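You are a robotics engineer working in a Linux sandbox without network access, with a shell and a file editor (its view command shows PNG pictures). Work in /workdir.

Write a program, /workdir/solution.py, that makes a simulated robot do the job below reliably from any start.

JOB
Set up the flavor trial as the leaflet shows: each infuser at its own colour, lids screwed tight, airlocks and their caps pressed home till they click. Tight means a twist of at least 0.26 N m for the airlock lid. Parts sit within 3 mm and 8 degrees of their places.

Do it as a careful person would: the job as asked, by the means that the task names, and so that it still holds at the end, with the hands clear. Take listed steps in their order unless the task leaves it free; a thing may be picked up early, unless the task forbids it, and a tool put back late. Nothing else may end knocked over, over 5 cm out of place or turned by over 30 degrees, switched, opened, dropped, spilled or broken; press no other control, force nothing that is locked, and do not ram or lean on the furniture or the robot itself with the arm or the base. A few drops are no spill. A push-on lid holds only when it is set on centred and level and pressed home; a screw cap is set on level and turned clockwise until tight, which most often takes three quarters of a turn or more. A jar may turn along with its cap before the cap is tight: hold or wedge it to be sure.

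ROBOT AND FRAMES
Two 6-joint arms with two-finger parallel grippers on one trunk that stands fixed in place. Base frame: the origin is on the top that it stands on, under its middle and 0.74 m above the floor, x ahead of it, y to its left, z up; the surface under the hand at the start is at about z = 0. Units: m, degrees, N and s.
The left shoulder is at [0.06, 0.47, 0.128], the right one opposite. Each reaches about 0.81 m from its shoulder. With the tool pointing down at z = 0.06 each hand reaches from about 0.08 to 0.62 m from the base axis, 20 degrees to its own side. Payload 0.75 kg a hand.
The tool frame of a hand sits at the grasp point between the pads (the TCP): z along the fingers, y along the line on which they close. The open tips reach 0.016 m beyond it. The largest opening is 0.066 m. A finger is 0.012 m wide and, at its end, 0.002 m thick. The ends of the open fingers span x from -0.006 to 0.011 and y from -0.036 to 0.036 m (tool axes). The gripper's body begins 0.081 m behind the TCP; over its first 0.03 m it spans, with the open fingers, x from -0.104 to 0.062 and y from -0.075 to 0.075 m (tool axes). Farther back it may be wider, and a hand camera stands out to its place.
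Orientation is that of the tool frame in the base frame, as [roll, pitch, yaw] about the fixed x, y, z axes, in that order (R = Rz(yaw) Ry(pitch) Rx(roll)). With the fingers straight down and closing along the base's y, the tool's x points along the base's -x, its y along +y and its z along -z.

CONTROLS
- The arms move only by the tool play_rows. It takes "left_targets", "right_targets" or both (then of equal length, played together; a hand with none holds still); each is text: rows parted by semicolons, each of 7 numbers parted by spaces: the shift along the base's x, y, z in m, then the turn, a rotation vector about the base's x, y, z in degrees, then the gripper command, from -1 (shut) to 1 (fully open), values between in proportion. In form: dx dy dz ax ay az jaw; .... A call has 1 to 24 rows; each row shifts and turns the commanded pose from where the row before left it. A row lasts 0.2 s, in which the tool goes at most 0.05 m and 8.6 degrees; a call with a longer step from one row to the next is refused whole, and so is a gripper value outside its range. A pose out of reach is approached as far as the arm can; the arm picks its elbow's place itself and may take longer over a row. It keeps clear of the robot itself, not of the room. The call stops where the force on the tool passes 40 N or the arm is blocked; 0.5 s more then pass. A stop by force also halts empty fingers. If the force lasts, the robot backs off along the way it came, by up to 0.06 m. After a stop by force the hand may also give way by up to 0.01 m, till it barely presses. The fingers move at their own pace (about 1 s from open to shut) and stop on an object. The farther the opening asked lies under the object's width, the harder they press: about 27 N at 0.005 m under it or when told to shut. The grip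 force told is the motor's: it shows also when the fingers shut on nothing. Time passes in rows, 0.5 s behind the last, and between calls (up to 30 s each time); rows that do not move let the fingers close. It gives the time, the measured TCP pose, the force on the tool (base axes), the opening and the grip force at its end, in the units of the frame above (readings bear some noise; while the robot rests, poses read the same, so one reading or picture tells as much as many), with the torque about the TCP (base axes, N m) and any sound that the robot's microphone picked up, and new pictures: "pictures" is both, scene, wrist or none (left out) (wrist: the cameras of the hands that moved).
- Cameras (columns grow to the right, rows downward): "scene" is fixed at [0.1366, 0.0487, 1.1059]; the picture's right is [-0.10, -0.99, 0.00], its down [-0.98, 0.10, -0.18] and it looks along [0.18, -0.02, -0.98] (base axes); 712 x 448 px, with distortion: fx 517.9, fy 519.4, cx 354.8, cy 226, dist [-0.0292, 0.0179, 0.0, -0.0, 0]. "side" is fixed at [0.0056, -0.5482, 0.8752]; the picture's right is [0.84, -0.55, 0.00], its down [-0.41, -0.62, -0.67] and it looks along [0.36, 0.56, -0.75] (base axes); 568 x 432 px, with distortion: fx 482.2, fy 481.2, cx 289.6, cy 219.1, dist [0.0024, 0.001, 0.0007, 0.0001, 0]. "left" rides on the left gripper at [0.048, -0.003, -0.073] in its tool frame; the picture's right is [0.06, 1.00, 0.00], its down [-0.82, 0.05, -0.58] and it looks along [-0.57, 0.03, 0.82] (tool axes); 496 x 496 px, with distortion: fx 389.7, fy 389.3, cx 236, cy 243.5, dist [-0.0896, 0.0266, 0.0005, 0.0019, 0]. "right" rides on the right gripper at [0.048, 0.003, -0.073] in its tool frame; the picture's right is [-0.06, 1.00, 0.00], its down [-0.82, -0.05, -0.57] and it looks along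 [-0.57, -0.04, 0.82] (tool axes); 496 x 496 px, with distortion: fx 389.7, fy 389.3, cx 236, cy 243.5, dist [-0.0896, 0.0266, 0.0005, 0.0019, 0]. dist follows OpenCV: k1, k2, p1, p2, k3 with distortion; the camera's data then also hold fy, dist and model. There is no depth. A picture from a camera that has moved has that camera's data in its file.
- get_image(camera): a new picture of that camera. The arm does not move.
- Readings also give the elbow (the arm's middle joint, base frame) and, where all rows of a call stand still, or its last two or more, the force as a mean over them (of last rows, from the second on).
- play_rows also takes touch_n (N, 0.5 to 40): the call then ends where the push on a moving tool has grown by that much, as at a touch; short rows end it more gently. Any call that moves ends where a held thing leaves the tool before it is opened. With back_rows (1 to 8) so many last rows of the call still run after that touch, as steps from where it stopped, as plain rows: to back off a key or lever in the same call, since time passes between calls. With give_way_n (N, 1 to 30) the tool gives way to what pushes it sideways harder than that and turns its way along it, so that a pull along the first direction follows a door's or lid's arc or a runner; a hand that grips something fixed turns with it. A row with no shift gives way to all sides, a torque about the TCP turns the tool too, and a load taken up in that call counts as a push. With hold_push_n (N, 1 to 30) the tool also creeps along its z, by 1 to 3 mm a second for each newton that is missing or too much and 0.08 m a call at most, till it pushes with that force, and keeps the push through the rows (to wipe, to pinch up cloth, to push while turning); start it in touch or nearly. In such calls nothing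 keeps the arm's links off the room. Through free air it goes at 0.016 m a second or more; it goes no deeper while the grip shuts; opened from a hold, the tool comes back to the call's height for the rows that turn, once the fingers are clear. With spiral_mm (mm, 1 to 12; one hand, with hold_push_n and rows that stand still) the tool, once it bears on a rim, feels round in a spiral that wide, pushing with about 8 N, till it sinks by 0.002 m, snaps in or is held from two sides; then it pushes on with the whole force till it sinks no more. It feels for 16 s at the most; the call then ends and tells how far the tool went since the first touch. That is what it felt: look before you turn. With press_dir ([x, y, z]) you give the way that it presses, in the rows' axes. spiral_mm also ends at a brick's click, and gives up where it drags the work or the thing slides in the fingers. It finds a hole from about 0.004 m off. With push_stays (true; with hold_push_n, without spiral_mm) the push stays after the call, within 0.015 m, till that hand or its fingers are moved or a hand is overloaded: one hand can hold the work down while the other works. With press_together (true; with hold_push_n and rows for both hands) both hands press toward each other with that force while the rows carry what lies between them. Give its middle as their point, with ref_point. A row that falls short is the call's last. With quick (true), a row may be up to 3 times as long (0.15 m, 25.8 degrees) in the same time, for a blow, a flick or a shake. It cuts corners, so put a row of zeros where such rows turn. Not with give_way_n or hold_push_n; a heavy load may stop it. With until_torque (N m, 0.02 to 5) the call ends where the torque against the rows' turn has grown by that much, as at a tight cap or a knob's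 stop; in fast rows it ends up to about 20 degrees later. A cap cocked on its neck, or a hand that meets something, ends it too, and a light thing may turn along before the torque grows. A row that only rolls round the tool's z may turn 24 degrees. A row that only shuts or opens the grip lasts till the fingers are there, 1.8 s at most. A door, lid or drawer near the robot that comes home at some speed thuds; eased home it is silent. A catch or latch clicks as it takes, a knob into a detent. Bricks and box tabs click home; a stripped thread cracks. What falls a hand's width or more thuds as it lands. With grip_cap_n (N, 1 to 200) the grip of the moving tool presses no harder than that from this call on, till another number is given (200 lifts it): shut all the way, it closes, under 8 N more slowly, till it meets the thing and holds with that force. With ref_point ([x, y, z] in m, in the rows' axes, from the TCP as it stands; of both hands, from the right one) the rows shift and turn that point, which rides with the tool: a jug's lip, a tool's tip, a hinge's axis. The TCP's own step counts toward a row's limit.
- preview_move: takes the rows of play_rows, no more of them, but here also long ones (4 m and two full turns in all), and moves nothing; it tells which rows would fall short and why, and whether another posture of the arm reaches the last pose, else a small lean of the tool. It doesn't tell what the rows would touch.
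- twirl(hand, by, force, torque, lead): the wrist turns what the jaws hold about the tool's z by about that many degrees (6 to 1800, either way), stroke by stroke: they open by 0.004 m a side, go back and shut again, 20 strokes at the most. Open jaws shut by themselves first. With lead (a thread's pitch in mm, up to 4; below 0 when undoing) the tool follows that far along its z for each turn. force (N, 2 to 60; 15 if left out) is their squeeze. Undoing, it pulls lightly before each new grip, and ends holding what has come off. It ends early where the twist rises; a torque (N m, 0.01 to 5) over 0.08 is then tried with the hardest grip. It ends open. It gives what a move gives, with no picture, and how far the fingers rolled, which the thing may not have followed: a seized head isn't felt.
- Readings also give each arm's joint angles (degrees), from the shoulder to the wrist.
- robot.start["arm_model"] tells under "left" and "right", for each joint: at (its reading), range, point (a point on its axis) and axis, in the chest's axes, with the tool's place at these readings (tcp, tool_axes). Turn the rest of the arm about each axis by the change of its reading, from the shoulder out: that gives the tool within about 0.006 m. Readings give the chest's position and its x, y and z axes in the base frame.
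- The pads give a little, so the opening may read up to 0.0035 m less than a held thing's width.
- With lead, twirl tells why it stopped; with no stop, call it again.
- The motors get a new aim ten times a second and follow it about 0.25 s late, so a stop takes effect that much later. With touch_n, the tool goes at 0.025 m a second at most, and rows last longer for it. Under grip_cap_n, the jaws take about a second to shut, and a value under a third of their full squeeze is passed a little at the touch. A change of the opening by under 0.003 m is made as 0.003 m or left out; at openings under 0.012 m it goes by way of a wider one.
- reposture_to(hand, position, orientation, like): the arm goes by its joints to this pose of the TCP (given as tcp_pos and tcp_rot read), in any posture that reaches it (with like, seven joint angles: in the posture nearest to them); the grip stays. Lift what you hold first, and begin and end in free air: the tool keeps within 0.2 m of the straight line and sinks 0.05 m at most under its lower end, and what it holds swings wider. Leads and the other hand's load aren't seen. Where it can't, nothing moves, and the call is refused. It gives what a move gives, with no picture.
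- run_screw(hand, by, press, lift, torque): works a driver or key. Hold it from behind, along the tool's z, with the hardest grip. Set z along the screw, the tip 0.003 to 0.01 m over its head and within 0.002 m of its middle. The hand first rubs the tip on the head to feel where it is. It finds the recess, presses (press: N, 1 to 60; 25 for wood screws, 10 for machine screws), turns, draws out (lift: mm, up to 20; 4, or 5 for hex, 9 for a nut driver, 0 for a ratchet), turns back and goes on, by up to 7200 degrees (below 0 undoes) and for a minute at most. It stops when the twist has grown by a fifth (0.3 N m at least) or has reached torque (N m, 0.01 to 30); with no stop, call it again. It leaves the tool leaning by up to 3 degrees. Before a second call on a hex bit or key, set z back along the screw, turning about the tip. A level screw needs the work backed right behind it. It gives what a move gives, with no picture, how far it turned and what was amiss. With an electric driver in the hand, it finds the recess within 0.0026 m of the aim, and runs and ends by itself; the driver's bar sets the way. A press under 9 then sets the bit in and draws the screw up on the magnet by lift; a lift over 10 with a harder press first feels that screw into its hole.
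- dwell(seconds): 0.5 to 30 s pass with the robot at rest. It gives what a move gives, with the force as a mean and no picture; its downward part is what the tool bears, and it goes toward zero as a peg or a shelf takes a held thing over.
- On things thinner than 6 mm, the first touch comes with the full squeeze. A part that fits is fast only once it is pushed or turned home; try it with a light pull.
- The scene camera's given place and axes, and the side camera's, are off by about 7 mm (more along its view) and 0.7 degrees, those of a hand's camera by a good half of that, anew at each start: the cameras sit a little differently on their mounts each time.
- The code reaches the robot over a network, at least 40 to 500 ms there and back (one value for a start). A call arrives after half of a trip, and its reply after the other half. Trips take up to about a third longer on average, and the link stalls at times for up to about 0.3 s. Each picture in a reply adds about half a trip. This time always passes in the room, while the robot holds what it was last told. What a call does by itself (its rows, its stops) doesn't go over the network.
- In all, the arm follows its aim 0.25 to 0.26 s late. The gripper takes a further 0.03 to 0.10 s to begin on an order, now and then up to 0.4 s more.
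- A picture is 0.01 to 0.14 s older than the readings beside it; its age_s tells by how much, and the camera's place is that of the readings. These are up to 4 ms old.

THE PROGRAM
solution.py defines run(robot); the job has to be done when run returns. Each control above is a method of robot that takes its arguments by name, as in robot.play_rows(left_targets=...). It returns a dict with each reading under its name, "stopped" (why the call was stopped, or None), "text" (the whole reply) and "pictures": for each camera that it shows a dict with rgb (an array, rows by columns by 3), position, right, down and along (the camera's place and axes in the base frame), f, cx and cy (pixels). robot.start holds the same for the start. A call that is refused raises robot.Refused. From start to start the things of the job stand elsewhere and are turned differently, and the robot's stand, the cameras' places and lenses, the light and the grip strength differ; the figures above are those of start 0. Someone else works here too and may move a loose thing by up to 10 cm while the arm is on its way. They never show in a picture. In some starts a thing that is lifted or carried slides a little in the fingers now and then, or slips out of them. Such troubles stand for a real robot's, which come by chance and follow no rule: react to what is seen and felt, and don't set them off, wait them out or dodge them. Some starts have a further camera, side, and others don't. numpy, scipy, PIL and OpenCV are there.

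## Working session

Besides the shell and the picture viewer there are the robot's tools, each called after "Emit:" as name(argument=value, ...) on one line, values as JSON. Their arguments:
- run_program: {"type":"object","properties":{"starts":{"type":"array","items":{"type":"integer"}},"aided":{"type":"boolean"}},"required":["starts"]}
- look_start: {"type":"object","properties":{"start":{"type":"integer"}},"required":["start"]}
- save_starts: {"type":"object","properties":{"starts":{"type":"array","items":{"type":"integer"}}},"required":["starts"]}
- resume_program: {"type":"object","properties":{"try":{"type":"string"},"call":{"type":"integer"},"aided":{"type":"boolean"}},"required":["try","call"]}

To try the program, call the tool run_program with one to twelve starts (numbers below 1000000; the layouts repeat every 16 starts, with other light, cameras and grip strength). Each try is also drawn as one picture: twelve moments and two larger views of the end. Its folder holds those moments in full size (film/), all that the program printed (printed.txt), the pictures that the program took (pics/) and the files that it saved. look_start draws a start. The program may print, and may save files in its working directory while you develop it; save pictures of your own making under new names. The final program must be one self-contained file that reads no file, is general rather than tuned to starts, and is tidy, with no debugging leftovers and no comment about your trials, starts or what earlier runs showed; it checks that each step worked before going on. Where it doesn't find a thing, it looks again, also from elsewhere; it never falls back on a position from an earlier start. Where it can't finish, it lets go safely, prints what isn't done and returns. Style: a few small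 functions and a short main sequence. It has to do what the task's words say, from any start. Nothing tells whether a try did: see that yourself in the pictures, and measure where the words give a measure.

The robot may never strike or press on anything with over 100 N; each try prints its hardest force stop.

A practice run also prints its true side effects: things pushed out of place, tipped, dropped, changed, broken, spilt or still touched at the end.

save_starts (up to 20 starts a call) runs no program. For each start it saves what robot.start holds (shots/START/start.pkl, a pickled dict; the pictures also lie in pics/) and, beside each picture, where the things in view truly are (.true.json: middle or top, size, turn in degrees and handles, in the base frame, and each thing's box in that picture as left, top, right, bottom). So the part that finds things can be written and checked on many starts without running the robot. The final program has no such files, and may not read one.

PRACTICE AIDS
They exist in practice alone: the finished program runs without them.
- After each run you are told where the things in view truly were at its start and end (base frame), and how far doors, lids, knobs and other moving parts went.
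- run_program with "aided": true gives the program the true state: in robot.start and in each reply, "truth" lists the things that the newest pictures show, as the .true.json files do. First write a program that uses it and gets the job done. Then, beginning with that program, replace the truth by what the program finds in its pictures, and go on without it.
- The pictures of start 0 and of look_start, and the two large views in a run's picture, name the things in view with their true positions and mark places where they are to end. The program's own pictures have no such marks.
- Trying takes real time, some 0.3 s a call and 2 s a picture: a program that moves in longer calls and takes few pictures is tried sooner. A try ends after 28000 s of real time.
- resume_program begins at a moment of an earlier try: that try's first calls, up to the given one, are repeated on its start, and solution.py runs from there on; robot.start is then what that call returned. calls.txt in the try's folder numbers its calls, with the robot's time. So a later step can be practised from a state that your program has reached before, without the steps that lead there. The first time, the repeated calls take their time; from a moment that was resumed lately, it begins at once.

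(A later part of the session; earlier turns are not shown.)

```bash
cd /workdir && cat src/20_sight.py src/30_survey.py src/33_bench.py
```

```text
# ---------------------------------------------------------------- pictures

class View:
    """A picture together with the pose of its camera."""

    def __init__(self, picture, pose=None):
        self.rgb, self.picture = picture["rgb"], picture
        axes = Rotation.from_matrix(np.array([picture[k] for k in ("right", "down", "along")]).T).as_rotvec()
        self.pose = motion(np.r_[picture["position"], axes]) if pose is None else pose
        self.open = np.pad(np.ones(np.subtract(self.rgb.shape[:2], 8), np.uint8), 4)
        self.tone = cv2.GaussianBlur(np.log(self.rgb.astype(np.float32) + 40), (0, 0), 1.0)
        gx, gy = (cv2.Sobel(self.tone, -1, k, 1 - k) / 8 for k in (1, 0))
        xx, xy, yy = (gx * gx).sum(2), (gx * gy).sum(2), (gy * gy).sum(2)
        self.faint = max(2.5 * np.sqrt(np.median(xx + yy)), 0.01)
        level = self.faint**2 + 0.5 * (xx + yy + cv2.dilate(xx + yy, np.ones((3, 3))))
        self.grain, self.blurred = np.dstack([(xx - yy) / level, 2 * xy / level]).astype(np.float32), {}

    def project(self, points, pose=np.eye(4)):
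        p, (k1, k2, p1, p2, k3) = self.picture, self.picture["dist"]
        c = apply((inv(self.pose) @ pose).astype(np.float32), np.asarray(points, np.float32))
        x, y = (c[..., k] / np.maximum(c[..., 2], 1e-3) for k in (0, 1))
        r = np.minimum(x * x + y * y, 1.5)
        gain = 1 + r * (k1 + r * (k2 + r * k3))
        return np.stack([p["f"] * (x * gain + 2 * p1 * x * y + p2 * (r + 2 * x * x)) + p["cx"],
                         p["fy"] * (y * gain + 2 * p2 * x * y + p1 * (r + 2 * y * y)) + p["cy"]], -1)

    def without(self, things, margin=9):
        """The same picture, with these things marked as hiding what lies behind them."""
        view = copy(self)
        view.open = self.open.copy()
        for thing in things:
            view.hide(thing.kind.outline(), thing.pose, margin)
        return view

    def hide(self, points, pose, margin=9):
        if apply(inv(self.pose) @ pose, points)[:, 2].min() < 0.01:
            return
        hull = cv2.convexHull(self.project(points, pose).clip(-3000, 3000).astype(np.int32))
        cv2.fillConvexPoly(self.open, hull, 0)
        cv2.polylines(self.open, [hull], True, 0, margin)

    def lay(self, edges, pose):
        """Where edges fall in the picture, their normals there, and which of them are in open sight."""
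        uv = self.project(edges[:, :3], pose)
        along = unit(self.project(edges[:, :3] + MM * edges[:, 3:], pose) - uv)
        return uv, along[:, ::-1] * [1, -1], sample(self.open, uv[None])[0] > 0

    def nearest_edge(self, uv, normal, reach):
        """How far along each normal the next edge in the picture lies, and how clear it is (0 to 1)."""
        steps = np.arange(-reach - 1, reach + 1.1, 0.5)
        profile = sample(self.tone, uv[:, None] + normal[:, None] * steps[:, None])
        slope, steps = norm(profile[:, 2:] - profile[:, :-2]), steps[2:-2]
        before, here, after = slope[:, :-2], slope[:, 1:-1], slope[:, 2:]
        clear = here**2 / (here**2 + self.faint**2) * (here >= np.maximum(before, after))
        at = np.arange(len(uv)), (clear * np.exp(-(steps / reach)**2)).argmax(1)
        fine = 0.25 * (after - before)[at] / np.maximum((2 * here - before - after)[at], 1e-6)
        return steps[at[1]] + fine.clip(-0.5, 0.5), clear[at]

    def agreement(self, uv, normal, blur):
        """How well the picture's edges run along those at uv."""
        if blur not in self.blurred:
            self.blurred[blur] = cv2.GaussianBlur(self.grain, (0, 0), blur) * np.float32(max(1, blur / 1.2))
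        double = np.c_[normal[:, 0]**2 - normal[:, 1]**2, 2 * normal[:, 0] * normal[:, 1]].astype(np.float32)
        return np.einsum("knc,nc->kn", sample(self.blurred[blur], uv), double) * sample(self.open, uv)


def sample(image, uv):
    return cv2.remap(image, uv.astype(np.float32), None, cv2.INTER_LINEAR)


@dataclass
class Fit:
    pose: np.ndarray
    match: float
    seen: float
    information: np.ndarray
    pivot: np.ndarray


def fit(view, edges_for, pose, sigma, pivot=np.zeros(3), draws=4000):
    """Moves a shape, within about sigma of its pose, till its edges lie on those of the picture."""
    def placed(x):
        return pose @ motion(x * sigma, pivot)

    def laid(x):
        edges = edges_for((inv(placed(x)) @ view.pose)[:3, 3])
        return edges[:, :3], *view.lay(edges, placed(x))

    rng, x = np.random.default_rng(0), np.zeros(6)
    points, uv, normal, seen = laid(x)
    pixels = np.median(norm(view.project(points, placed(np.eye(6))) - uv), 1) + 1e-6
    cloud = np.vstack([x, rng.uniform(-2.5, 2.5, (draws, 6))])
    for blur in np.geomspace(np.clip(np.sort(pixels)[-2] / 8, 1.5, 5), 1.0, 5) if draws else ():
        score = view.agreement(view.project(points, placed(cloud)), normal, blur).mean(1) - 0.004 * (cloud**2).sum(1)
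        best = cloud[np.argsort(-score)[:30]]
        cloud = np.vstack([best, np.repeat(best, 30, 0) + rng.normal(size=(900, 6)) * np.minimum(blur / pixels, 0.6)])
        x = best[0]
        points, uv, normal, seen = laid(x)
    for reach in (5, 4, 3, 2, 2):
        off, clear = view.nearest_edge(uv, normal, reach)
        slopes = ((view.project(points, placed(x + 0.05 * np.eye(6))) - uv) * normal).sum(2).T / 0.05
        step = np.zeros(6)
        for _ in range(4):
            weight = 0.5 * seen * clear / (1 + (3 * (off - slopes @ step) / reach)**2)
            information = slopes.T @ (slopes * weight[:, None])
            step = np.linalg.solve(information + np.eye(6), slopes.T @ (weight * off) - x)
        x = x + step
        points, uv, normal, seen = laid(x)
    match = view.agreement(uv[None], normal, 0.6).sum() / max(seen.sum(), 12)
    return Fit(placed(x), match, seen.mean(), information / np.outer(sigma, sigma), shift(*-pivot))


# ---------------------------------------------------------------- finding things on the table

CELL = 0.002
TABLE = np.stack(np.meshgrid(np.arange(-0.04, 0.72, CELL), np.arange(-0.56, 0.56, CELL), [0.0], indexing="ij"), -1)[:, :, 0]
HUES = {"red": (0.24, -0.19, -0.02), "purple": (0.05, -0.6, -0.2), "yellow": (0, 0.35, -0.04), "green": (-0.5, 0.12, -0.15),
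        "blue": (-0.35, -0.35, 0), "white": (-0.17, -0.24, 0.05), "brown": (0, -0.1, -0.1)}


def colour_of(rgb):
    """Red over green, green over blue and brightness, as logarithms: differences of these ignore exposure and cast."""
    r, g, b = np.moveaxis(np.log(np.float32(rgb) + 8), -1, 0)
    return np.stack([r - g, g - b, 0.35 * (r + g + b) / 3], -1)


def from_above(view, z):
    """The picture laid flat on the level z: its difference from the bare table, and where it shows that level."""
    uv = view.project(TABLE, shift(z=z))
    colour, seen = colour_of(sample(view.rgb, uv)), sample(view.open, uv) > 0
    middle = seen & (norm(TABLE - [0.3, 0, 0]) < 0.4)
    wood = np.median(colour[middle], 0) if middle.any() else 0
    for tolerance in (0.14, 0.07, 0.05):
        bare = np.float32(seen & (norm((colour - wood) * [1, 1, 0.6]) < tolerance))[..., None] + np.full(3, 1e-4, np.float32)
        wood = cv2.blur(bare * np.where(bare > 0.5, colour, wood), (61, 61)) / cv2.blur(bare, (61, 61))
    return (colour - wood) * seen[..., None], seen


def clutter_in(tint):
    """Where things larger than any part stand: the leaflet, the robot's own feet, other people's gear."""
    foreign = cv2.morphologyEx(np.uint8(norm(tint) > 0.14), cv2.MORPH_CLOSE, np.ones((3, 3)))
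    cv2.drawContours(foreign, cv2.findContours(foreign, cv2.RETR_EXTERNAL, cv2.CHAIN_APPROX_SIMPLE)[0], -1, 1, -1)
    return cv2.morphologyEx(foreign, cv2.MORPH_OPEN, np.ones((33, 33)))


def signs_of(look, tint):
    """How much (0 to 1) each spot has the named look."""
    if look == "dark line":
        return (cv2.morphologyEx(tint[..., 2], cv2.MORPH_BLACKHAT, np.ones((5, 5))) / 0.1 - 0.3).clip(0, 1)
    if look == "edges":
        return (norm(cv2.morphologyEx(tint, cv2.MORPH_GRADIENT, np.ones((2, 2)))) / 0.06 - 0.4).clip(0, 1)
    hue = np.array(HUES[look])
    return ((unit(tint) @ unit(hue) - 0.75) / 0.15).clip(0, 1) * ((norm(tint) / norm(hue) - 0.3) / 0.25).clip(0, 1)


def band(inner, outer):
    return lambda x, y: (np.hypot(x, y) >= inner) & (np.hypot(x, y) < outer)


# For each kind: the level at which it shows best, its shape there, and the turns in degrees that it may have.
FOOTPRINTS = {
    HOLDER: (0.034, lambda x, y: cKDTree(HOLDER.edges()[:, :2]).query(np.stack([x, y], -1))[0] < 0.0035, range(0, 360, 4)),
    RACK: (0.02, lambda x, y: (abs(x) < RACK.half[0]) & (abs(y) < RACK.half[1]), range(0, 180, 3)),
    LID: (0.015, band(0.011, 0.028), [0]),
    CAP: (0.009, band(0, 0.021), [0]),
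    INFUSER: (0.04, band(0.012, 0.024), [0]),
    BODY: (0.018, lambda x, y: (abs(x) < 0.039) & (abs(y) < np.where(x > -0.016, 0.018, 0.005)), range(0, 360, 10)),
    BELL: (0.022, band(0, 0.0115), [0]),
    JAR: (0.095, band(0.021, 0.0255), [0])}


def spot(view, thing, misses=()):
    """Where on the table a picture looks most like the thing, and how much. Places that were searched in vain count less."""
    level, inside, turns = FOOTPRINTS[thing.kind]
    tint, seen = from_above(view, level)
    blind = cv2.dilate(clutter_in(tint), np.ones((5, 5))) | ~seen
    signs = np.float32(signs_of(thing.look, tint) * (1 - blind))
    n = int(np.hypot(thing.kind.half[0], 0.04) / CELL) + 6
    grid = CELL * np.stack(np.meshgrid(np.arange(-n, n + 1), np.arange(-n, n + 1), [0], indexing="ij"), -1)[:, :, 0]
    doubt, best = sum(0.2 * (norm(TABLE[..., :2] - miss[:2, 3]) < 0.025) for miss in misses), (-np.inf, None)
    for turn in DEG * np.array(turns):
        shape = inside(*np.moveaxis(apply(spin(-turn), grid), -1, 0)[:2]).astype(np.float32)
        rim = cv2.dilate(shape, np.ones((9, 9))) - cv2.dilate(shape, np.ones((3, 3)))
        score = (cv2.filter2D(signs, -1, shape / shape.sum(), borderType=cv2.BORDER_CONSTANT)
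                 - cv2.filter2D(np.maximum(signs, blind / np.float32(2)), -1, rim / rim.sum()) - doubt)
        if score.max() > best[0]:
            best = score.max(), shift(*TABLE.reshape(-1, 3)[score.argmax()]) @ spin(turn)
    return best[0], lying(BODY, best[1]) if thing.kind is BODY else best[1]


def read_tags(view, holder):
    """The colours of the tags, pocket by pocket."""
    def colour(x, y):
        line = stroke((x - 0.02, y, HOLDER.height), (x + 0.02, y, HOLDER.height))[:, :3]
        return np.median(colour_of(sample(view.rgb, view.project(line, holder)[None])[0]), 0)[:2]

    wood = np.median([colour(x, 0.0365) for x, _ in SLOTS[:WELL]], 0)
    tints = [unit(colour(x, -0.0347) - wood) for x, _ in SLOTS[:WELL]]
    return max(permutations(FLAVOURS), key=lambda hues: sum(t @ unit(np.array(HUES[h][:2])) for t, h in zip(tints, hues)))


# ---------------------------------------------------------------- the bench

class Bench:
    """What is known of the table: the things of the job, and all else that the arms must keep clear of."""

    def __init__(self, robot):
        self.robot, self.arms = robot, [Arm(robot, "left"), Arm(robot, "right")]
        self.holder, self.rack, self.thermometer = Thing(HOLDER, "edges"), Thing(RACK, "brown"), Thing(THERMOMETER, "black")
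        looks = {LID: ["white"] * 3, CAP: ["red"] * 3, INFUSER: FLAVOURS, BODY: ["white"] * 3, BELL: ["blue"] * 3, JAR: ["dark line"] * 3}
        self.parts = [Thing(kind, look) for kind in looks for look in looks[kind]] + [self.thermometer]
        self.camera_error, self.clutter, self.tags, self.misses = np.eye(4), None, None, []

    def things(self):
        held = [arm.held for arm in self.arms]
        return [thing for thing in [self.holder, self.rack, *self.parts] if thing.pose is not None and thing not in held]

    def stack(self, slot):
        return [part for part in self.parts if part.slot == slot and slot is not None]

    def place(self, kind, slot):
        return shift(*apply(self.holder.pose, [*SLOTS[slot], kind.seat]))

    def survey(self):
        """Finds the holder, the rack and the loose parts with the fixed camera."""
        for arm in self.arms:
            self.park(arm)
        view = View(self.robot.get_image(camera="scene")["pictures"]["scene"])
        view.pose = self.camera_error @ view.pose
        view = view.without([part for part in self.parts if part.slot is not None], 3)
        for block in (self.holder, self.rack):
            if block.pose is None:
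                block.pose = fit(view, block.kind.edges, spot(view, block)[1], spread(4, 4, 0.1, 0.01, 0.01, 2)).pose
            self.tags = self.tags or read_tags(view, block.pose)
            view = view.without([block], 3)
        for part in self.parts:
            if part.slot is None and part.kind in FOOTPRINTS:
                part.pose = spot(view, part, [pose for kind, pose in self.misses if kind is part.kind])[1]
                view = view.without([part], 2)
        clutter = clutter_in(from_above(view, 0)[0])
        self.clutter = CELL * (cv2.distanceTransform(clutter, cv2.DIST_L2, 5) - cv2.distanceTransform(1 - clutter, cv2.DIST_L2, 5))

    def solids(self, ignore=()):
        """The obstacles as upright boxes with round corners: from the base frame to theirs, then half sizes and corner radius."""
        solids = [(thing.middle(), *thing.kind.half, thing.kind.height / 2, thing.kind.radius) for thing in self.things() if thing not in ignore]
        solids += [(shift(-0.01), 0, 0, 1.0, 0.035), (shift(), 0.04, 0.04, 0.03, 0.005)]
        if self.thermometer.pose is None:
            solids.append((self.rack.pose, *RACK.half, 0.135, 0))
        return inv([s[0] for s in solids]), np.array([s[1:] for s in solids])

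    def room(self, balls, solids, floor=0.0):
        """The least distance from any of the balls to an obstacle or to the level of the floor."""
        (points, radii), (frames, sizes) = balls, solids
        beyond = abs(apply(frames, points)) - sizes[:, None, :3]
        side = box_distance(beyond[..., 0], beyond[..., 1]) - sizes[:, None, 3]
        inward = cv2.remap(self.clutter, np.float32((points[None, :, 1::-1] - TABLE[0, 0, 1::-1]) / CELL), None, cv2.INTER_LINEAR,
                           borderMode=cv2.BORDER_REPLICATE)[0]
        z = points[:, 2]
        clutter = np.max([-inward, (z - 0.05 - 2 * inward) / np.sqrt(5), z - 0.3], 0)
        return (np.min([box_distance(side, beyond[..., 2]).min(0), clutter, z - floor], 0) - radii).min()

    def park(self, arm):
        if not arm.parked:
            outward = -arm.sign * np.pi / 4
            up = arm.raised(arm.pose, 0.3)
            rest = shift(*arm.shoulder[:2]) @ spin(outward) @ shift(0.26, 0, 0.33) @ leaning(0)
            arm.play(arm.line(up) + arm.swing(arm.inverse(rest), arm.inverse(up)))
            arm.anchor()
            arm.parked = True

    def travel(self, arm, goal):
        """Brings the tool to a pose: up, across at the lowest level that keeps clear, and down."""
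        self.park(self.arms[arm is self.arms[0]])
        load = None if arm.held is None else apply(inv(arm.grasp), arm.held.kind.outline())
        solids, above, ways = self.solids(), shift(z=0.015) @ goal, []
        for level in np.arange(0.04, 0.35, 0.025):
            up, over = arm.raised(arm.pose, level), arm.raised(above, level)
            across = arm.swing(arm.inverse(over), arm.inverse(up))
            room = min(self.room(arm.balls(arm.forward(q), arm.opening, load), solids) for q in [arm.inverse(up), *across])
            ways.append((room - 0.02 * level, arm.line(up) + across + arm.line(arm.raised(above, 0), start=over)))
            if room > 0.025:
                break
        arm.go(max(ways, key=lambda way: way[0])[1])
        arm.aim = arm.q
        arm.go(arm.line(goal))

    def glance(self, point, distance=0.33):
        """A wide view of a point on the table, from the nearer hand."""
        arm = min(self.arms, key=lambda arm: norm(point - arm.shoulder))
        self.travel(arm, arm.raised(shift(*point) @ spin(bearing(point - arm.shoulder)) @ shift(0.048 - 0.57 * distance) @ leaning(0), 0.82 * distance))
        return arm.view()

    def find_thermometer(self):
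        """It stands in one end of the rack."""
        view = self.glance(self.rack.pose[:3, 3])
        self.refine(view, [self.rack])
        found = max((fit(view, THERMOMETER.edges, shift(*apply(self.rack.pose, [x, 0, 0.003])), spread(3, 3, 1.5, 1, 1, 0.1))
                     for x in (-0.0895, 0.0895)), key=lambda f: f.match)
        if found.match < THERMOMETER.least:
            raise Mishap("the thermometer is not in its rack")
        self.thermometer.pose = found.pose

    def refine(self, view, things):
        """Betters the poses of things that happen to be in plain sight."""
        for thing in things:
            if view.lay(thing.kind.edges((inv(thing.pose) @ view.pose)[:3, 3]), thing.pose)[2].mean() > 0.4:
                found = refit(view, thing, thing.pose, 4, draws=1500)
                if found.match > thing.kind.least + 0.15 and found.seen > 0.4:
                    thing.pose = found.pose

    def examine(self, view, part, reach=8):
        """Measures a loose part and its neighbours from close by."""
        found = refit(view, part, part.pose, reach)
        if found.match < part.kind.least or found.seen < 0.4:
            self.misses.append((part.kind, part.middle()))
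            part.pose = None
            raise Mishap(f"the {part.kind.name} is not where it was")
        part.pose = found.pose
        near = [t for t in self.things() if t is not part and t.slot is None and apart(t.middle(), part.middle()) < 0.09 + t.kind.half[0]]
        self.refine(view.without([part]), near)


def box_distance(a, b):
    return np.hypot(np.maximum(a, 0), np.maximum(b, 0)) + np.minimum(np.maximum(a, b), 0)


def refit(view, thing, pose, reach, draws=4000):
    """Fits a thing that rests on something, within about reach mm of a pose."""
    kind = thing.kind
    if kind in (HOLDER, RACK):
        sigma = spread(reach, reach, 1.5, 0.1, 0.1, reach / 4)
    else:
        sigma = spread(reach, reach, 2, 0.3, 0.3, 0.01) if pose[2, 2] > 0.9 else spread(2, reach, reach, reach, 3, 0.01)
    return fit(view, kind.edges, pose, sigma, UP * kind.height / 2, draws)
```

```bash
cd /workdir && cat src/35_calib.py src/45_plan.py
```

```text
# ---------------------------------------------------------------- calibration

# From the holder: ahead, toward the arm's own side, up; then heading and tilt in degrees.
CALIBRATION_VIEWS = [(-0.08, 0.3, 0.22, 50, 0), (-0.03, 0.17, 0.2, 85, 0), (-0.12, 0.1, 0.2, 0, 0), (-0.08, 0.05, 0.17, 50, 15),
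                     (-0.02, 0.08, 0.2, 120, -5), (-0.13, 0, 0.17, 10, 10), (-0.2, 0.25, 0.2, 70, 0)]
OFFSET_SPREAD, MOUNT_SPREAD = DEG * np.array([1.2, 0.7, 0.6, 3.0, 1.3, 2.2]), spread(4.5, 4.5, 4.5, 0.35, 0.35, 0.35)


@dataclass
class Sighting:
    """Where the camera of an arm was seen to be: against the holder at joint readings q, or (q None) against the fingers."""
    arm: Arm
    q: np.ndarray
    camera: np.ndarray
    weight: np.ndarray


def sighting(arm, q, view, found, doubt):
    camera = inv(found.pose) @ view.pose
    steps = np.array([twist_of(found.pivot @ camera @ motion(e) @ inv(found.pivot @ camera)) for e in 1e-5 * np.eye(6)]).T / 1e-5
    covariance = inv(steps.T @ found.information @ steps + np.eye(6)) + np.diag(doubt**2)
    return Sighting(arm, q, camera, np.linalg.cholesky(inv(covariance)).T)


def solve_calibration(arms, mounts, holder, sightings):
    """Sets the offsets and mounts of the arms that explain the sightings best, and gives the holder's pose."""
    def unpack(x):
        for arm, mount, (offset, seat) in zip(arms, mounts, x[3:].reshape(2, 2, 6)):
            arm.offset, arm.mount = offset * OFFSET_SPREAD, mount @ motion(seat * MOUNT_SPREAD)
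        return holder @ shift(0.015 * x[0], 0.015 * x[1]) @ spin(2 * DEG * x[2])

    def misfit(x):
        to_holder, rows = inv(unpack(x)), [x]
        for s in sightings:
            camera = s.arm.mount if s.q is None else to_holder @ s.arm.forward(s.q + s.arm.offset) @ s.arm.mount
            error = s.weight @ twist_of(inv(s.camera) @ camera)
            rows.append(error / (1 + error @ error / 25)**0.3)
        return np.concatenate(rows)

    return unpack(least_squares(misfit, np.zeros(27), max_nfev=20).x)


def calibrate(bench):
    """Shows each hand's camera its own fingers and the holder from many sides, to learn where the hand truly is."""
    arms, mounts, guess, sightings = bench.arms, [arm.mount for arm in bench.arms], bench.holder.pose, []

    def learn(arm, q, view, found, doubt):
        if found.match > 0.35 and found.seen > 0.3:
            sightings.append(sighting(arm, q, view, found, doubt))
            bench.holder.pose = solve_calibration(arms, mounts, guess, sightings)
            for each in arms:
                each.read(each.reply)
                each.aim = each.q

    for arm in arms:
        for k, (x, y, z, heading, tilt) in enumerate(CALIBRATION_VIEWS):
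            bench.travel(arm, shift(guess[0, 3] + x, guess[1, 3] - arm.sign * y, z) @ leaning(arm.sign * heading * DEG, tilt * DEG))
            view = arm.view()
            if k == 0:
                bare = View(view.picture, arm.mount)
                learn(arm, None, bare, fit(bare, finger_edges, np.eye(4), MOUNT_SPREAD, arm.mount[:3, 3]), spread(0.3, 0.3, 0.5, 0.2, 0.2, 0.2))
                view = arm.view(view.picture)
            sigma = spread(7, 7, 5, 2.5, 2.5, 2.5) if sum(s.arm is arm for s in sightings) < 3 else spread(5, 5, 4, 1.2, 1.2, 1.2)
            found = fit(view, HOLDER.edges, bench.holder.pose, sigma, (inv(bench.holder.pose) @ arm.pose @ shift(z=-0.15))[:3, 3])
            learn(arm, arm.q - arm.offset, view, found, spread(0.7, 0.7, 0.7, 0.12, 0.12, 0.12))
        if sum(s.arm is arm for s in sightings) < 4:
            raise Mishap(f"the {arm.name} hand's camera does not find the holder")
    bench.camera_error = shift(*(bench.holder.pose - guess)[:2, 3])


# ---------------------------------------------------------------- choosing how to take and put

STANDOFF = 0.055
TURNS = DEG * np.arange(0, 360, 10)
# How far the hand may lean from a part's axis (degrees), and what that costs.
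STANDING_TILTS = {0: 0, -12: 0.2, 12: 0.4, -24: 1, 24: 1.5, -36: 3, 36: 3.5, 46: 6}
LYING_TILTS = {-42: 0, -55: 1, -70: 3, -90: 6, 55: 4, 70: 6}
DETOUR = 6.0


@dataclass
class Move:
    cost: float
    part: Thing
    slot: int
    arm: Arm = None
    take: np.ndarray = None    # the tool's pose at the part
    opening: float = WIDEST
    turn: float = None         # the turn about its axis with which the part is put in; None if it needs a stop on the table first


def grasp_of(kind, tilt, hold=None):
    """The tool's pose in the frame of a part that it holds."""
    return shift(z=hold or kind.hold) @ leaning(0, tilt * DEG) @ shift(-PAD, 0, -kind.depth)


def opening_for(kind, gap=0.008):
    return min(2 * (kind.radius + gap), WIDEST)


def peek_pose(kind, grasp, seat):
    """A pose of the tool from which its camera sees past the held part to that part's place."""
    gap, eye = 0.018, (grasp @ shift(0.048, 0, -0.073))[:3, 3]
    if kind not in GOES_ON:
        return shift(z=kind.entry - kind.seat + gap) @ seat @ grasp
    shadow = max(eye[0] + (r - eye[0]) * (eye[2] + gap) / (eye[2] - z) for r, z in kind.rings)
    return seat @ shift(-shadow - GOES_ON[kind].radius, 0, kind.entry - kind.seat + gap) @ grasp


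def work_cost(bench, arm, poses, opening, solids, bound=np.inf):
    """What it costs to be at each of these poses: strain of the arm and want of room."""
    cost = max(arm.strain(pose) for pose in poses)
    if cost >= bound:
        return np.inf
    return cost + excess(-min(bench.room(arm.balls(pose, opening), solids, -0.009) for pose in poses), -0.012, 0.004)


def best_turn(bench, arm, poses_at, opening, solids, turns=TURNS):
    """The cheapest turn about a part's axis, and its cost. Staying as the hand is now has a small advantage."""
    best = np.inf, None
    for turn in turns:
        poses = poses_at(turn)
        change = min(angle_between(poses[0], arm.pose) / (8 * DEG), 1) * 0.8 + 0.2 * abs(arm.inverse(poses[0])[5]) / np.pi
        best = min(best, (change + work_cost(bench, arm, poses, opening, solids, best[0] - change), turn), key=lambda option: option[0])
    return best


def plan(bench, part, slot, direct=False):
    """The best way to take a part that is meant for a slot."""
    kind, moves = part.kind, [Move(np.inf, part, slot)]
    around_part, around_place = bench.solids([part, *bench.stack(part.slot)]), bench.solids([part, *bench.stack(slot)])
    tilts = LYING_TILTS if part.pose[2, 2] < 0.9 else STANDING_TILTS
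    for (tilt, awkward), arm in product(tilts.items(), bench.arms):
        grasp = grasp_of(kind, tilt)
        if awkward > min(move.cost for move in moves):
            continue
        takes = []
        for opening, cramped in {opening_for(kind, 0.0045): 1.5, opening_for(kind): 0}.items():
            cost, turn = best_turn(bench, arm, lambda t: [part.pose @ spin(t) @ grasp @ shift(z=-z) for z in (0, STANDOFF / 2, STANDOFF)], opening, around_part)
            takes.append((cost + cramped + awkward, opening, turn))
        cost, opening, turn = min(takes)
        if cost < np.inf:
            take = part.pose @ spin(turn) @ grasp
            put_cost, put_turn = plan_put(bench, arm, kind, grasp, slot, around_place)
            moves.append(Move(cost + put_cost, part, slot, arm, take, opening, put_turn))
            if not direct and kind is not THERMOMETER:
                moves.append(Move(cost - 0.7 * awkward + DETOUR + 1, part, slot, arm, take, opening))
    return min(moves, key=lambda move: move.cost)


def plan_put(bench, arm, kind, grasp, slot, solids):
    def poses_at(turn):
        seat = bench.place(kind, slot) @ spin(turn)
        tool = shift(z=kind.release - kind.seat) @ seat @ grasp
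        return [tool, tool @ shift(z=-STANDOFF), peek_pose(kind, grasp, seat)]

    return best_turn(bench, arm, poses_at, opening_for(kind), solids)


def plan_stop(bench, arm, slot):
    """Where on the table to put the held part down so that it is easy to take on to its slot: the part's pose."""
    part, solids = arm.held, bench.solids()
    spots = [np.array([x, y, 0.02]) for x in np.arange(0.1, 0.52, 0.02) for y in np.arange(-0.24, 0.25, 0.02)]
    rooms = np.array([min(bench.room((p[None], np.zeros(1)), solids, -1), 0.075) - 0.1 * abs(p[1]) for p in spots])
    options = []
    for _ in range(4):
        at = spots[rooms.argmax()]
        rooms[norm(spots - at) < 0.06] = -1
        spot_pose = shift(*at[:2])
        for rest in [lying(BODY, spot_pose @ spin(a)) for a in TURNS[::3]] if part.kind is BODY else [spot_pose]:
            cost, turn = best_turn(bench, arm, lambda t: [rest @ spin(t) @ arm.grasp @ shift(z=-z) for z in (0, STANDOFF)],
                                   opening_for(part.kind), solids, TURNS[::18] if part.kind is BODY else TURNS)
            if cost < min([6, *(option[0] for option in options)]) or not options and cost < np.inf:
                options.append((cost + plan(bench, Thing(part.kind, part.look, rest), slot, direct=True).cost, rest @ spin(turn)))
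    if not options:
        raise Mishap(f"there is no room to put the {part.kind.name} down")
    return min(options, key=lambda option: option[0])[1]


def next_move(bench, kind):
    """Pairs the loose parts of a kind with their slots, and gives the easiest of these moves."""
    loose = sorted((part for part in bench.parts if part.kind is kind and part.slot is None), key=lambda part: part.middle()[1, 3])
    free = [slot for slot in ([WELL] if kind is THERMOMETER else range(WELL)) if all(part.kind is not kind for part in bench.stack(slot))]
    slots = [bench.tags.index(part.look) for part in loose] if kind is INFUSER else sorted(free, key=lambda slot: bench.place(kind, slot)[1, 3])
    move = min((plan(bench, part, slot) for part, slot in zip(loose, slots)), key=lambda move: move.cost - (move.slot == 1))
    if move.arm is None:
        raise Mishap(f"the {kind.name} is out of reach")
    return move
```

```bash
cd /workdir && cat src/50_skills.py src/90_main.py dev/log.py build.sh
```

```text
# ---------------------------------------------------------------- taking and putting

def pick_up(bench, move):
    """Looks at the part from close by till the plan holds, closes on it and checks the grip. Gives the final plan."""
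    part, kind = move.part, move.part.kind
    for _ in range(4):
        arm = move.arm
        arm.opening = move.opening
        bench.travel(arm, move.take @ shift(z=-STANDOFF))
        bench.examine(arm.view(), part)
        move = plan(bench, part, move.slot)
        if move.arm is arm and apart(arm.pose, move.take @ shift(z=-STANDOFF)) < 0.015 and angle_between(arm.pose, move.take) < 12 * DEG:
            break
    else:
        raise Mishap(f"no way to take the {kind.name} was found")
    arm.opening = move.opening
    reach_in(arm, move.take, 0.02 + kind.height - kind.hold - kind.depth)
    before = part.middle()
    bench.examine(arm.view(), part, 3)
    if apart(part.middle(), before) > 0.004:
        raise Mishap(f"the {kind.name} has moved")
    arm.grip(0)
    arm.held, arm.grasp, part.slot = part, inv(part.pose) @ arm.pose, None
    check_grip(arm)
    arm.grasp = untwisted(arm.grasp)
    return move


def reach_in(arm, pose, run_up):
    """Brings the open fingers round a part, along their own direction."""
    before = pose @ shift(z=-run_up)
    arm.aim = arm.q
    arm.go(arm.line(before))
    arm.settle(before, 1.2 * MM)
    arm.go(arm.line(pose, 0.01))
    if (inv(pose) @ arm.pose)[2, 3] < -0.005:
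        raise Mishap("the fingers came down on something")


def untwisted(grasp):
    """The same grasp with the round part turned about its axis so that the fingers close along its y."""
    return spin(np.pi / 2 - bearing(grasp[:3, 1])) @ grasp


def check_grip(arm):
    kind = arm.held.kind
    if not -0.0055 < arm.width - 2 * kind.radius < 0.002:
        raise Mishap(f"the {kind.name} is not between the fingers as it should be")


def see_held(arm, view):
    """Measures how the part lies in the fingers."""
    part, kind = arm.held, arm.held.kind
    check_grip(arm)
    for slide in (2, 6):
        found = fit(view, kind.edges, arm.pose @ inv(arm.grasp), spread(slide, 1, slide, 1, 1.5 * slide, 0.01), UP * kind.hold)
        if found.match > kind.least:
            part.pose, arm.grasp = found.pose, untwisted(inv(found.pose) @ arm.pose)
            return
    raise Mishap(f"the {kind.name} is not seen in the fingers")


def see_place(bench, view, kind, slot):
    """Measures where a part of this kind has to go: its pose when it is home."""
    seated = [part for part in bench.parts if part.slot is not None]
    at = np.array([*SLOTS[slot], HOLDER.height])
    found = fit(view.without(seated), HOLDER.edges, bench.holder.pose, spread(3, 3, 1.5, 0.2, 0.2, 0.7), at)
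    place = shift(*apply(found.pose, [*SLOTS[slot], kind.seat]))
    if found.match < HOLDER.least or found.seen < 0.12:
        place = bench.place(kind, slot)
        if kind not in GOES_ON:
            raise Mishap("the holder is not where it was")
    else:
        bench.holder.pose = shift(*found.pose[:2, 3]) @ spin(bearing(found.pose[:3, 0]))
    if kind not in GOES_ON:
        return place
    base = next(part for part in bench.stack(slot) if part.kind is GOES_ON[kind])
    found = see_in_stack(view, base.kind, shift(z=base.kind.seat - kind.seat) @ place, 0.8)
    if found.match < base.kind.least or found.seen < 0.4:
        raise Mishap(f"the {base.kind.name} is not seen in its place")
    base.pose = found.pose
    return shift(z=kind.seat - kind.entry) @ shift(*apply(found.pose, [0, 0, kind.entry - base.kind.seat]))


def see_in_stack(view, kind, pose, rise):
    """Fits a part of a stack, which may have rocked in its pocket."""
    return fit(view, kind.edges, pose, spread(1.5, 1.5, rise, 1.5, 1.5, 0.01), UP * (0.03 - kind.seat))


def put_in(bench, arm, slot, turn):
    """Lines the held part up with its place by sight and lowers it; where it meets a rim, it is lifted and lined up again."""
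    part, kind = arm.held, arm.held.kind
    for _ in range(4):
        bench.travel(arm, peek_pose(kind, arm.grasp, bench.place(kind, slot) @ spin(turn)))
        view = arm.view()
        see_held(arm, view)
        seat = see_place(bench, view.without([part], 5), kind, slot)
        if lower(arm, seat @ spin(turn) @ arm.grasp, kind):
            break
    else:
        raise Mishap(f"the {kind.name} does not go in")
    let_go(arm)
    part.slot, part.pose = slot, seat
    check_seat(arm.view(), part)


def lower(arm, seated, kind):
    """Takes the held part down through the entry of its place in short steps. Tells whether it went in."""
    def at(height):
        return shift(z=height - kind.seat) @ seated

    arm.aim = arm.q
    arm.go(arm.line(at(kind.entry + 0.012)))
    arm.settle(at(kind.entry + 0.004))
    end = kind.release - 0.002
    for height in np.linspace(kind.entry, end, int((kind.entry - end) / 0.005) + 2):
        arm.go(arm.line(at(height), 0.003))
        lag = (arm.pose - at(height))[2, 3]
        if lag > 0.004:
            break
    return height + lag < kind.release + 0.0035


def let_go(arm):
    """Eases off, opens and draws back along the fingers."""
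    arm.play([arm.q])
    arm.grip(opening_for(arm.held.kind))
    arm.held = None
    arm.go(arm.line(arm.pose @ shift(z=-STANDOFF)))


def check_seat(view, part):
    kind, seat = part.kind, part.pose
    found = see_in_stack(view, kind, shift(z=0.002) @ seat, 3)
    if found.match < kind.least:
        part.slot = part.pose = None
        raise Mishap(f"the {kind.name} did not stay in its place")
    part.pose, part.done = found.pose, kind not in FASTENINGS


def set_down(bench, arm, slot):
    """Puts the held part on the table."""
    part, rest = arm.held, plan_stop(bench, arm, slot)
    bench.travel(arm, shift(z=0.025) @ rest @ arm.grasp)
    see_held(arm, arm.view())
    arm.settle(shift(z=0.01) @ rest @ arm.grasp, 0.002)
    arm.go(arm.line(shift(z=-0.001) @ rest @ arm.grasp, 0.004))
    part.pose = rest
    let_go(arm)


# ---------------------------------------------------------------- screwing and pressing

def stand_over(bench, part, grasp, opening, roll=None):
    """Brings an upright hand over a part of a stack and looks at it. Gives the arm and the part's pose, taken as upright."""
    solids, place = bench.solids(bench.stack(part.slot)), bench.place(part.kind, part.slot)
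    options = [(*best_turn(bench, arm, lambda t: [place @ spin(t) @ grasp], opening, solids), arm) for arm in bench.arms]
    _, turn, arm = min(options, key=lambda option: option[0] + 10 * option[2].span(place @ grasp))
    if roll is not None:
        turn += arm.sign * arm.inverse(place @ spin(turn) @ grasp)[5] - roll
    arm.opening = max(opening, 0.05)
    bench.travel(arm, arm.raised(place @ spin(turn) @ grasp, place[2, 3] + part.kind.height + 0.04))
    part.pose = place
    check_seat(arm.view(), part)
    return arm, shift(*apply(part.pose, UP * grasp[2, 3])) @ shift(z=-grasp[2, 3]) @ spin(turn)


def screw_down(bench, lid):
    """Turns the lid clockwise in long strokes till it holds back, then tightens it while pressing the jar into its pocket."""
    grasp = shift(z=0.017) @ leaning(0)
    for _ in range(5):
        arm, pose = stand_over(bench, lid, grasp, WIDEST, -155 * DEG)
        reach_in(arm, pose @ grasp, 0.02)
        arm.grip(0)
        arm.held, arm.grasp = lid, grasp
        check_grip(arm)
        twists = []
        while arm.sign * arm.q[5] < 120 * DEG and max(twists, default=0) < 0.27:
            twists.append(twist(arm, pose, 35 * DEG, 5 * -UP))
        for lean in (0, 2, 4) if max(twists) >= 0.27 else ():
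            if arm.sign * arm.q[5] < 150 * DEG and not lid.done:
                lid.done = twist(arm, pose, 15 * DEG, 14 * -UP + lean * bench.holder.pose[:3, 0]) > 0.47
        let_go(arm)
        if lid.done:
            return
    raise Mishap("the lid does not get tight")


def twist(arm, centre, angle, force):
    """Turns the wrist clockwise over a centre while bearing on it with a force. Gives the twist that the wrist then feels."""
    q = arm.inverse(shift(*centre[:2, 3], arm.pose[2, 3]) @ leaning(bearing(-arm.pose[:3, 0]))) + arm.leaning_on(force)
    q[5] = arm.aim[5]
    arm.go([q] + arm.swing(q + [0, 0, 0, 0, 0, arm.sign * angle], q))
    return arm.reply[arm.name + "_moment"][2]


def press_home(bench, part):
    """Presses straight down, harder and harder, till the part snaps in. A body takes the fingers as a wedge in its mouth."""
    opening, sunk = (0.014, 0.016) if part.kind is BODY else (0.012, 0)
    grasp = shift(z=part.kind.height - sunk) @ leaning(0) @ shift(-PAD, 0, -0.015)
    arm, pose = stand_over(bench, part, grasp, opening)
    arm.opening = opening
    arm.aim = arm.q
    arm.go(arm.line(shift(z=sunk + 0.012) @ pose @ grasp))
    arm.settle(shift(z=sunk + 0.004) @ pose @ grasp)
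    arm.go(arm.line(pose @ grasp, 0.004))
    for force in range(8, 50, 5):
        q = arm.inverse(shift(z=(arm.pose - pose @ grasp)[2, 3]) @ pose @ grasp)
        stopped = arm.play([q + arm.leaning_on(force * -UP)] * 2)
        part.done = "snap" in arm.heard or "click" in arm.heard
        if part.done or stopped:
            break
    arm.play([arm.q])
    arm.go(arm.line(shift(z=sunk + 0.02) @ arm.pose))
    if not part.done:
        raise Mishap(f"the {part.kind.name} did not click")


FASTENINGS = {LID: screw_down, BODY: press_home, CAP: press_home}


# ---------------------------------------------------------------- the job

def advance(bench, kind):
    """Does the next thing that is left to do for the parts of a kind."""
    parts = [part for part in bench.parts if part.kind is kind and not part.done]
    for part in parts:
        if part.slot is not None:
            return FASTENINGS[kind](bench, part)
    if any(part.pose is None for part in parts):
        bench.find_thermometer() if kind is THERMOMETER else bench.survey()
    move = pick_up(bench, next_move(bench, kind))
    if move.turn is None:
        set_down(bench, move.arm, move.slot)
    else:
        put_in(bench, move.arm, move.slot, move.turn)


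def recover(bench):
    """Frees the hands after a mishap."""
    for arm in bench.arms:
        if arm.held and arm.held.slot is None and abs(arm.width - 2 * arm.held.kind.radius) < 0.006:
            set_down(bench, arm, 1)
        elif arm.held:
            if arm.held.slot is None:
                arm.held.pose = None
            let_go(arm)
        elif not arm.parked:
            arm.play([arm.q])
            arm.play(arm.line(arm.pose @ shift(z=-0.03)))


def prepare(bench):
    bench.survey()
    calibrate(bench)
    bench.rack.pose = None
    bench.survey()
    bench.find_thermometer()


def run(robot):
    bench, mishaps = Bench(robot), 0
    prepare(bench)
    for kind in ORDER:
        while mishaps < 12 and not all(part.done for part in bench.parts if part.kind is kind):
            try:
                advance(bench, kind)
            except Mishap as mishap:
                print("Trying again:", mishap)
                mishaps += 1
                recover(bench)
    for arm in bench.arms:
        bench.park(arm)
    undone = [part.kind.name for part in bench.parts if not part.done]
    print("Not done: " + ", ".join(undone) if undone else "The flavor trial is set up.")


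# ======================= dev layer (never in the final program)
import pickle as _pk, os as _os, time as _time, traceback as _tb, json as _json, sys as _sys
np.set_printoptions(suppress=True, precision=1, linewidth=220)
class _D: n = 0; truth = []; fits = []; ov = {}; robot = None; t = 0; bench = None; log = None
_CFG = _json.load(open('/workdir/dev/cfg.json'))
def say(*a):
    if _D.log is None: _D.log = open('dev.txt', 'w')
    print('[%d]' % _D.n, *a, file=_D.log, flush=True)
class Recorder:
    def __init__(s, robot): s._r = robot; s.start = robot.start; s.Refused = robot.Refused
    def __getattr__(s, name):
        f = getattr(s._r, name)
        def g(**kw):
            o = f(**kw); _D.n += 1; _D.t = o.get('t', _D.t)
            if o.get('truth'): _D.truth = o['truth']
            for p in (o.get('pictures') or {}).values(): p['n'] = _D.n
            h = [l for l in o['text'].splitlines() if l.startswith('heard')]
            if h: say('   HEARD', h)
            if o.get('stopped'): say('   STOPPED', o['stopped'][:150])
            if _D.bench is not None and name != 'get_image':
                nm = 'left' if 'left_targets' in kw or kw.get('hand') == 'left' else 'right'; P = np.array(o[nm + '_tcp_pos']); fr = _sys._getframe(1); ch = []
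                while fr and len(ch) < 4: ch.append(fr.f_code.co_name); fr = fr.f_back; ch = [c for c in ch if c not in ('play', '_play2', 'go', 'g')]
                T = sorted((t for t in _D.truth if norm(np.array(t['centre'][:2]) - P[:2]) < .05), key=lambda t: -t['centre'][2])[:3]
                if not hasattr(_D, 'cl'): _D.cl = open('calls.log', 'w')
                print(_D.n, nm[0], '<'.join(ch[:2]), (P * 1000).round(1), 'F', np.array(o[nm + '_ft_force']), 'w %.1f' % (o[nm + '_grip_width'] * 1000), *['%s%s/%s/%.0f' % (t['name'].split()[-1][:3], [round(v * 1000) for v in t['centre']], t['tilt'], t['yaw']) for t in T], file=_D.cl, flush=True)
            return o
        return g
def _true(name, at):
    T = [t for t in _D.truth if name.split()[-1] in t['name'] and ('holder' in name) == ('holder' in t['name'])]
    return min(T, key=lambda t: norm(np.array(t['centre']) - at), default=None)
_fit = fit
def fit(view, edges_for, pose, sigma, pivot=np.zeros(3), draws=4000):
    f = _fit(view, edges_for, pose, sigma, pivot, draws); kind = getattr(edges_for, '__self__', None); n = view.picture.get('n', 0); who = _sys._getframe(1).f_code.co_name
    if who in ('refit', 'see_in_stack', '<genexpr>'): who = _sys._getframe(2).f_code.co_name
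    if n not in _D.ov: _D.ov = {n: view.rgb[..., ::-1].copy()}; _os.makedirs('ov', exist_ok=True); _pk.dump(dict(view.picture, rgb=cv2.imencode('.png', view.rgb)[1]), open('ov/%04d.pic' % n, 'wb'))
    uv, _, seen = view.lay(edges_for((inv(f.pose) @ view.pose)[:3, 3]), f.pose); im = _D.ov[n]
    for p, s in zip(uv, seen):
        if abs(p).max() < 5000: cv2.circle(im, (int(round(p[0])), int(round(p[1]))), 1, ((0, 255, 0) if f.match > getattr(kind, 'least', .3) else (0, 0, 255)) if s else (128, 128, 128), -1)
    cv2.imwrite('ov/%04d.jpg' % n, im[::-1, ::-1] if im.shape[0] == im.shape[1] else im)
    txt = ''; t = None
    if kind is not None:
        c = apply(f.pose, [0, 0, kind.height / 2]); t = _true(kind.name, c)
        txt = 'moved %s' % ((c - apply(pose, [0, 0, kind.height / 2])) * 1000) + (' tilt %.1f' % (np.arccos(min(f.pose[2, 2], 1)) / DEG))
        if t and norm(c - t['centre']) < .05: txt += ' | err %s tilt %s' % ((c - t['centre']) * 1000, t['tilt'])
    _D.fits.append(dict(n=n, who=who, kind=getattr(kind, 'name', None), cam=view.pose, open=cv2.imencode('.png', view.open)[1], prior=pose, sigma=sigma, pivot=pivot, pose=f.pose, match=f.match, truth=t))
    say('  fit', who, getattr(kind, 'name', 'fingers').split()[-1], '%.2f/%.2f' % (f.match, f.seen), txt)
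    return f
def _wrap(name, before=None, after=None):
    f = globals()[name]
    def g(*a, **k):
        if before: say(name, before(*a, **k))
        r = f(*a, **k)
        if after: say(name, '->', after(r, *a, **k))
        return r
    globals()[name] = g
    for k in FASTENINGS:
        if FASTENINGS[k] is f: FASTENINGS[k] = g
def _mv(m):
    if m.arm is None: return 'none'
    g = untwisted(inv(m.part.pose) @ m.take)
    return '%s %s slot %s tilt %.0f head %.0f open %.0f cost %.1f turn %s at %s' % (m.part.kind.name, m.arm.name, m.slot, np.arctan2(g[0, 2], -g[2, 2]) / DEG, bearing(-m.take[:3, 0]) / DEG, m.opening * 1000, m.cost, None if m.turn is None else round(m.turn / DEG), m.part.middle()[:3, 3] * 1000)
def _st(a): r = a.reply; return 'F %s Mz %.2f w %.1f g %.0f' % (np.array(r[a.name + '_ft_force']), r[a.name + '_moment'][2], a.width * 1000, r[a.name + '_gripper_force'])
_wrap('pick_up', lambda b, m: _mv(m), lambda r, b, m: _mv(r) + ' ' + _st(r.arm) + ' grasp off %s' % ((inv(r.arm.grasp) @ shift(z=r.part.kind.hold))[:3, 3] * 1000))
_wrap('reach_in', None, lambda r, a, p, u: '%s %s' % ((inv(p) @ a.pose)[:3, 3] * 1000, _st(a)))
_wrap('lower', None, lambda r, a, s, k: '%s %s' % (r, ' '.join(_D.trace[-12:])))
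_wrap('twist', None, lambda r, a, c, an, f: 'q6 %.0f off %s z %.1f %s' % (a.sign * a.q[5] / DEG, (a.pose - c)[:2, 3] * 1000, a.pose[2, 3] * 1000, _st(a)))
for _n in ('screw_down', 'press_home'): _wrap(_n, lambda b, p: '%s slot %s' % (p.kind.name, p.slot))
_wrap('set_down', lambda b, a, s: a.held.kind.name)
_play = Arm.play; _D.trace = []
def _play2(s, path):
    r = _play(s, path); who = _sys._getframe(1).f_code.co_name; who2 = _sys._getframe(2).f_code.co_name if who == 'go' else who
    e = (s.pose - s.forward(path[-1]))[:3, 3] * 1000
    if who2 == 'settle' and _sys._getframe(3).f_code.co_name == 'lower': _D.trace.append('s(%.1f,%.1f,%.1f)' % tuple(e))
    if who2 == 'lower':
        if len(path) and not _D.trace or _sys._getframe(2).f_locals.get('end') is None: _D.trace = []
        else: _D.trace.append('%.0f(%.1f,%.1f,%.1f|%.0f)' % (_sys._getframe(2).f_locals['height'] * 1000, *e, s.reply[s.name + '_ft_force'][2]))
    if who2 == 'press_home': L = _sys._getframe(2 if who == 'go' else 1).f_locals; say('   press', L.get('force'), (s.pose - L['pose'] @ L['grasp'])[:3, 3] * 1000, _st(s))
    return r
Arm.play = _play2
def _dump(bench):
    rs = bench.robot; bench.robot = None
    for a in bench.arms: a.robot = None
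    keep = [a.reply for a in bench.arms]
    for a in bench.arms: a.reply = {k: v for k, v in a.reply.items() if k != 'pictures'}
    st = dict(arms=[dict(vars(a)) for a in bench.arms], bench={k: v for k, v in vars(bench).items() if k not in ('arms', 'parts', 'holder', 'rack', 'thermometer', 'misses')},
              things=[{k: v for k, v in vars(t).items() if k != 'kind'} for t in [bench.holder, bench.rack, *bench.parts]])
    st['bench']['clutter'] = bench.clutter.astype(np.float16)
    _os.makedirs('st', exist_ok=True); _pk.dump(st, open('st/%d.pkl' % _D.n, 'wb'))
    bench.robot = rs
    for a, r in zip(bench.arms, keep): a.robot = rs; a.reply = r
_advance = advance
def advance(bench, kind):
    _dump(bench); say('=== advance', kind.name, 't %.0f' % _D.t)
    if kind.name == _CFG.get('stop_at'): raise KeyboardInterrupt
    try: _advance(bench, kind)
    except Mishap as m:
        say('!!! MISHAP', m); raise
_prepare = prepare
def prepare(bench):
    _D.bench = bench
    if bench.robot.start.get('t', 0) < 1 : return _prepare(bench)
    run_dir, _D.n = _CFG['resume']; st = _pk.load(open('/workdir/runs/%s/st/%d.pkl' % (run_dir, _D.n), 'rb'))
    for a, d in zip(bench.arms, st['arms']): vars(a).update(d, robot=bench.robot)
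    vars(bench).update(st['bench'], robot=bench.robot); bench.clutter = bench.clutter.astype(np.float32)
    for t, d in zip([bench.holder, bench.rack, *bench.parts], st['things']): vars(t).update(d)
    for a, d in zip(bench.arms, st['arms']):
        if 'command' not in d: a.command = a.forward(a.q - a.offset); a.parked = False; bench.park(a)
_init = Arm.__init__
def _init2(s, robot, name):
    if robot.start.get('t', 0) >= 1 or 'arm_model' not in robot.start:
        class R: start = _pk.load(open('/workdir/shots/0/start.pkl', 'rb'))
        _init(s, R, name); s.robot = robot
    else: _init(s, robot, name)
Arm.__init__ = _init2
_run = run
def run(robot):
    t0 = _time.time()
    try: _run(Recorder(robot))
    except KeyboardInterrupt: pass
    except Exception: say(_tb.format_exc()); print(_tb.format_exc()[-900:])
    finally:
        _pk.dump(_D.fits, open('fits.pkl', 'wb')); say('END t %.0f real %.0f' % (_D.t, _time.time() - t0))
#!/bin/bash
# usage: build.sh [dev files...]  -> solution.py
cd /workdir; cat src/*.py "$@" > solution.py; python3 -m py_compile solution.py && wc -l solution.py
```

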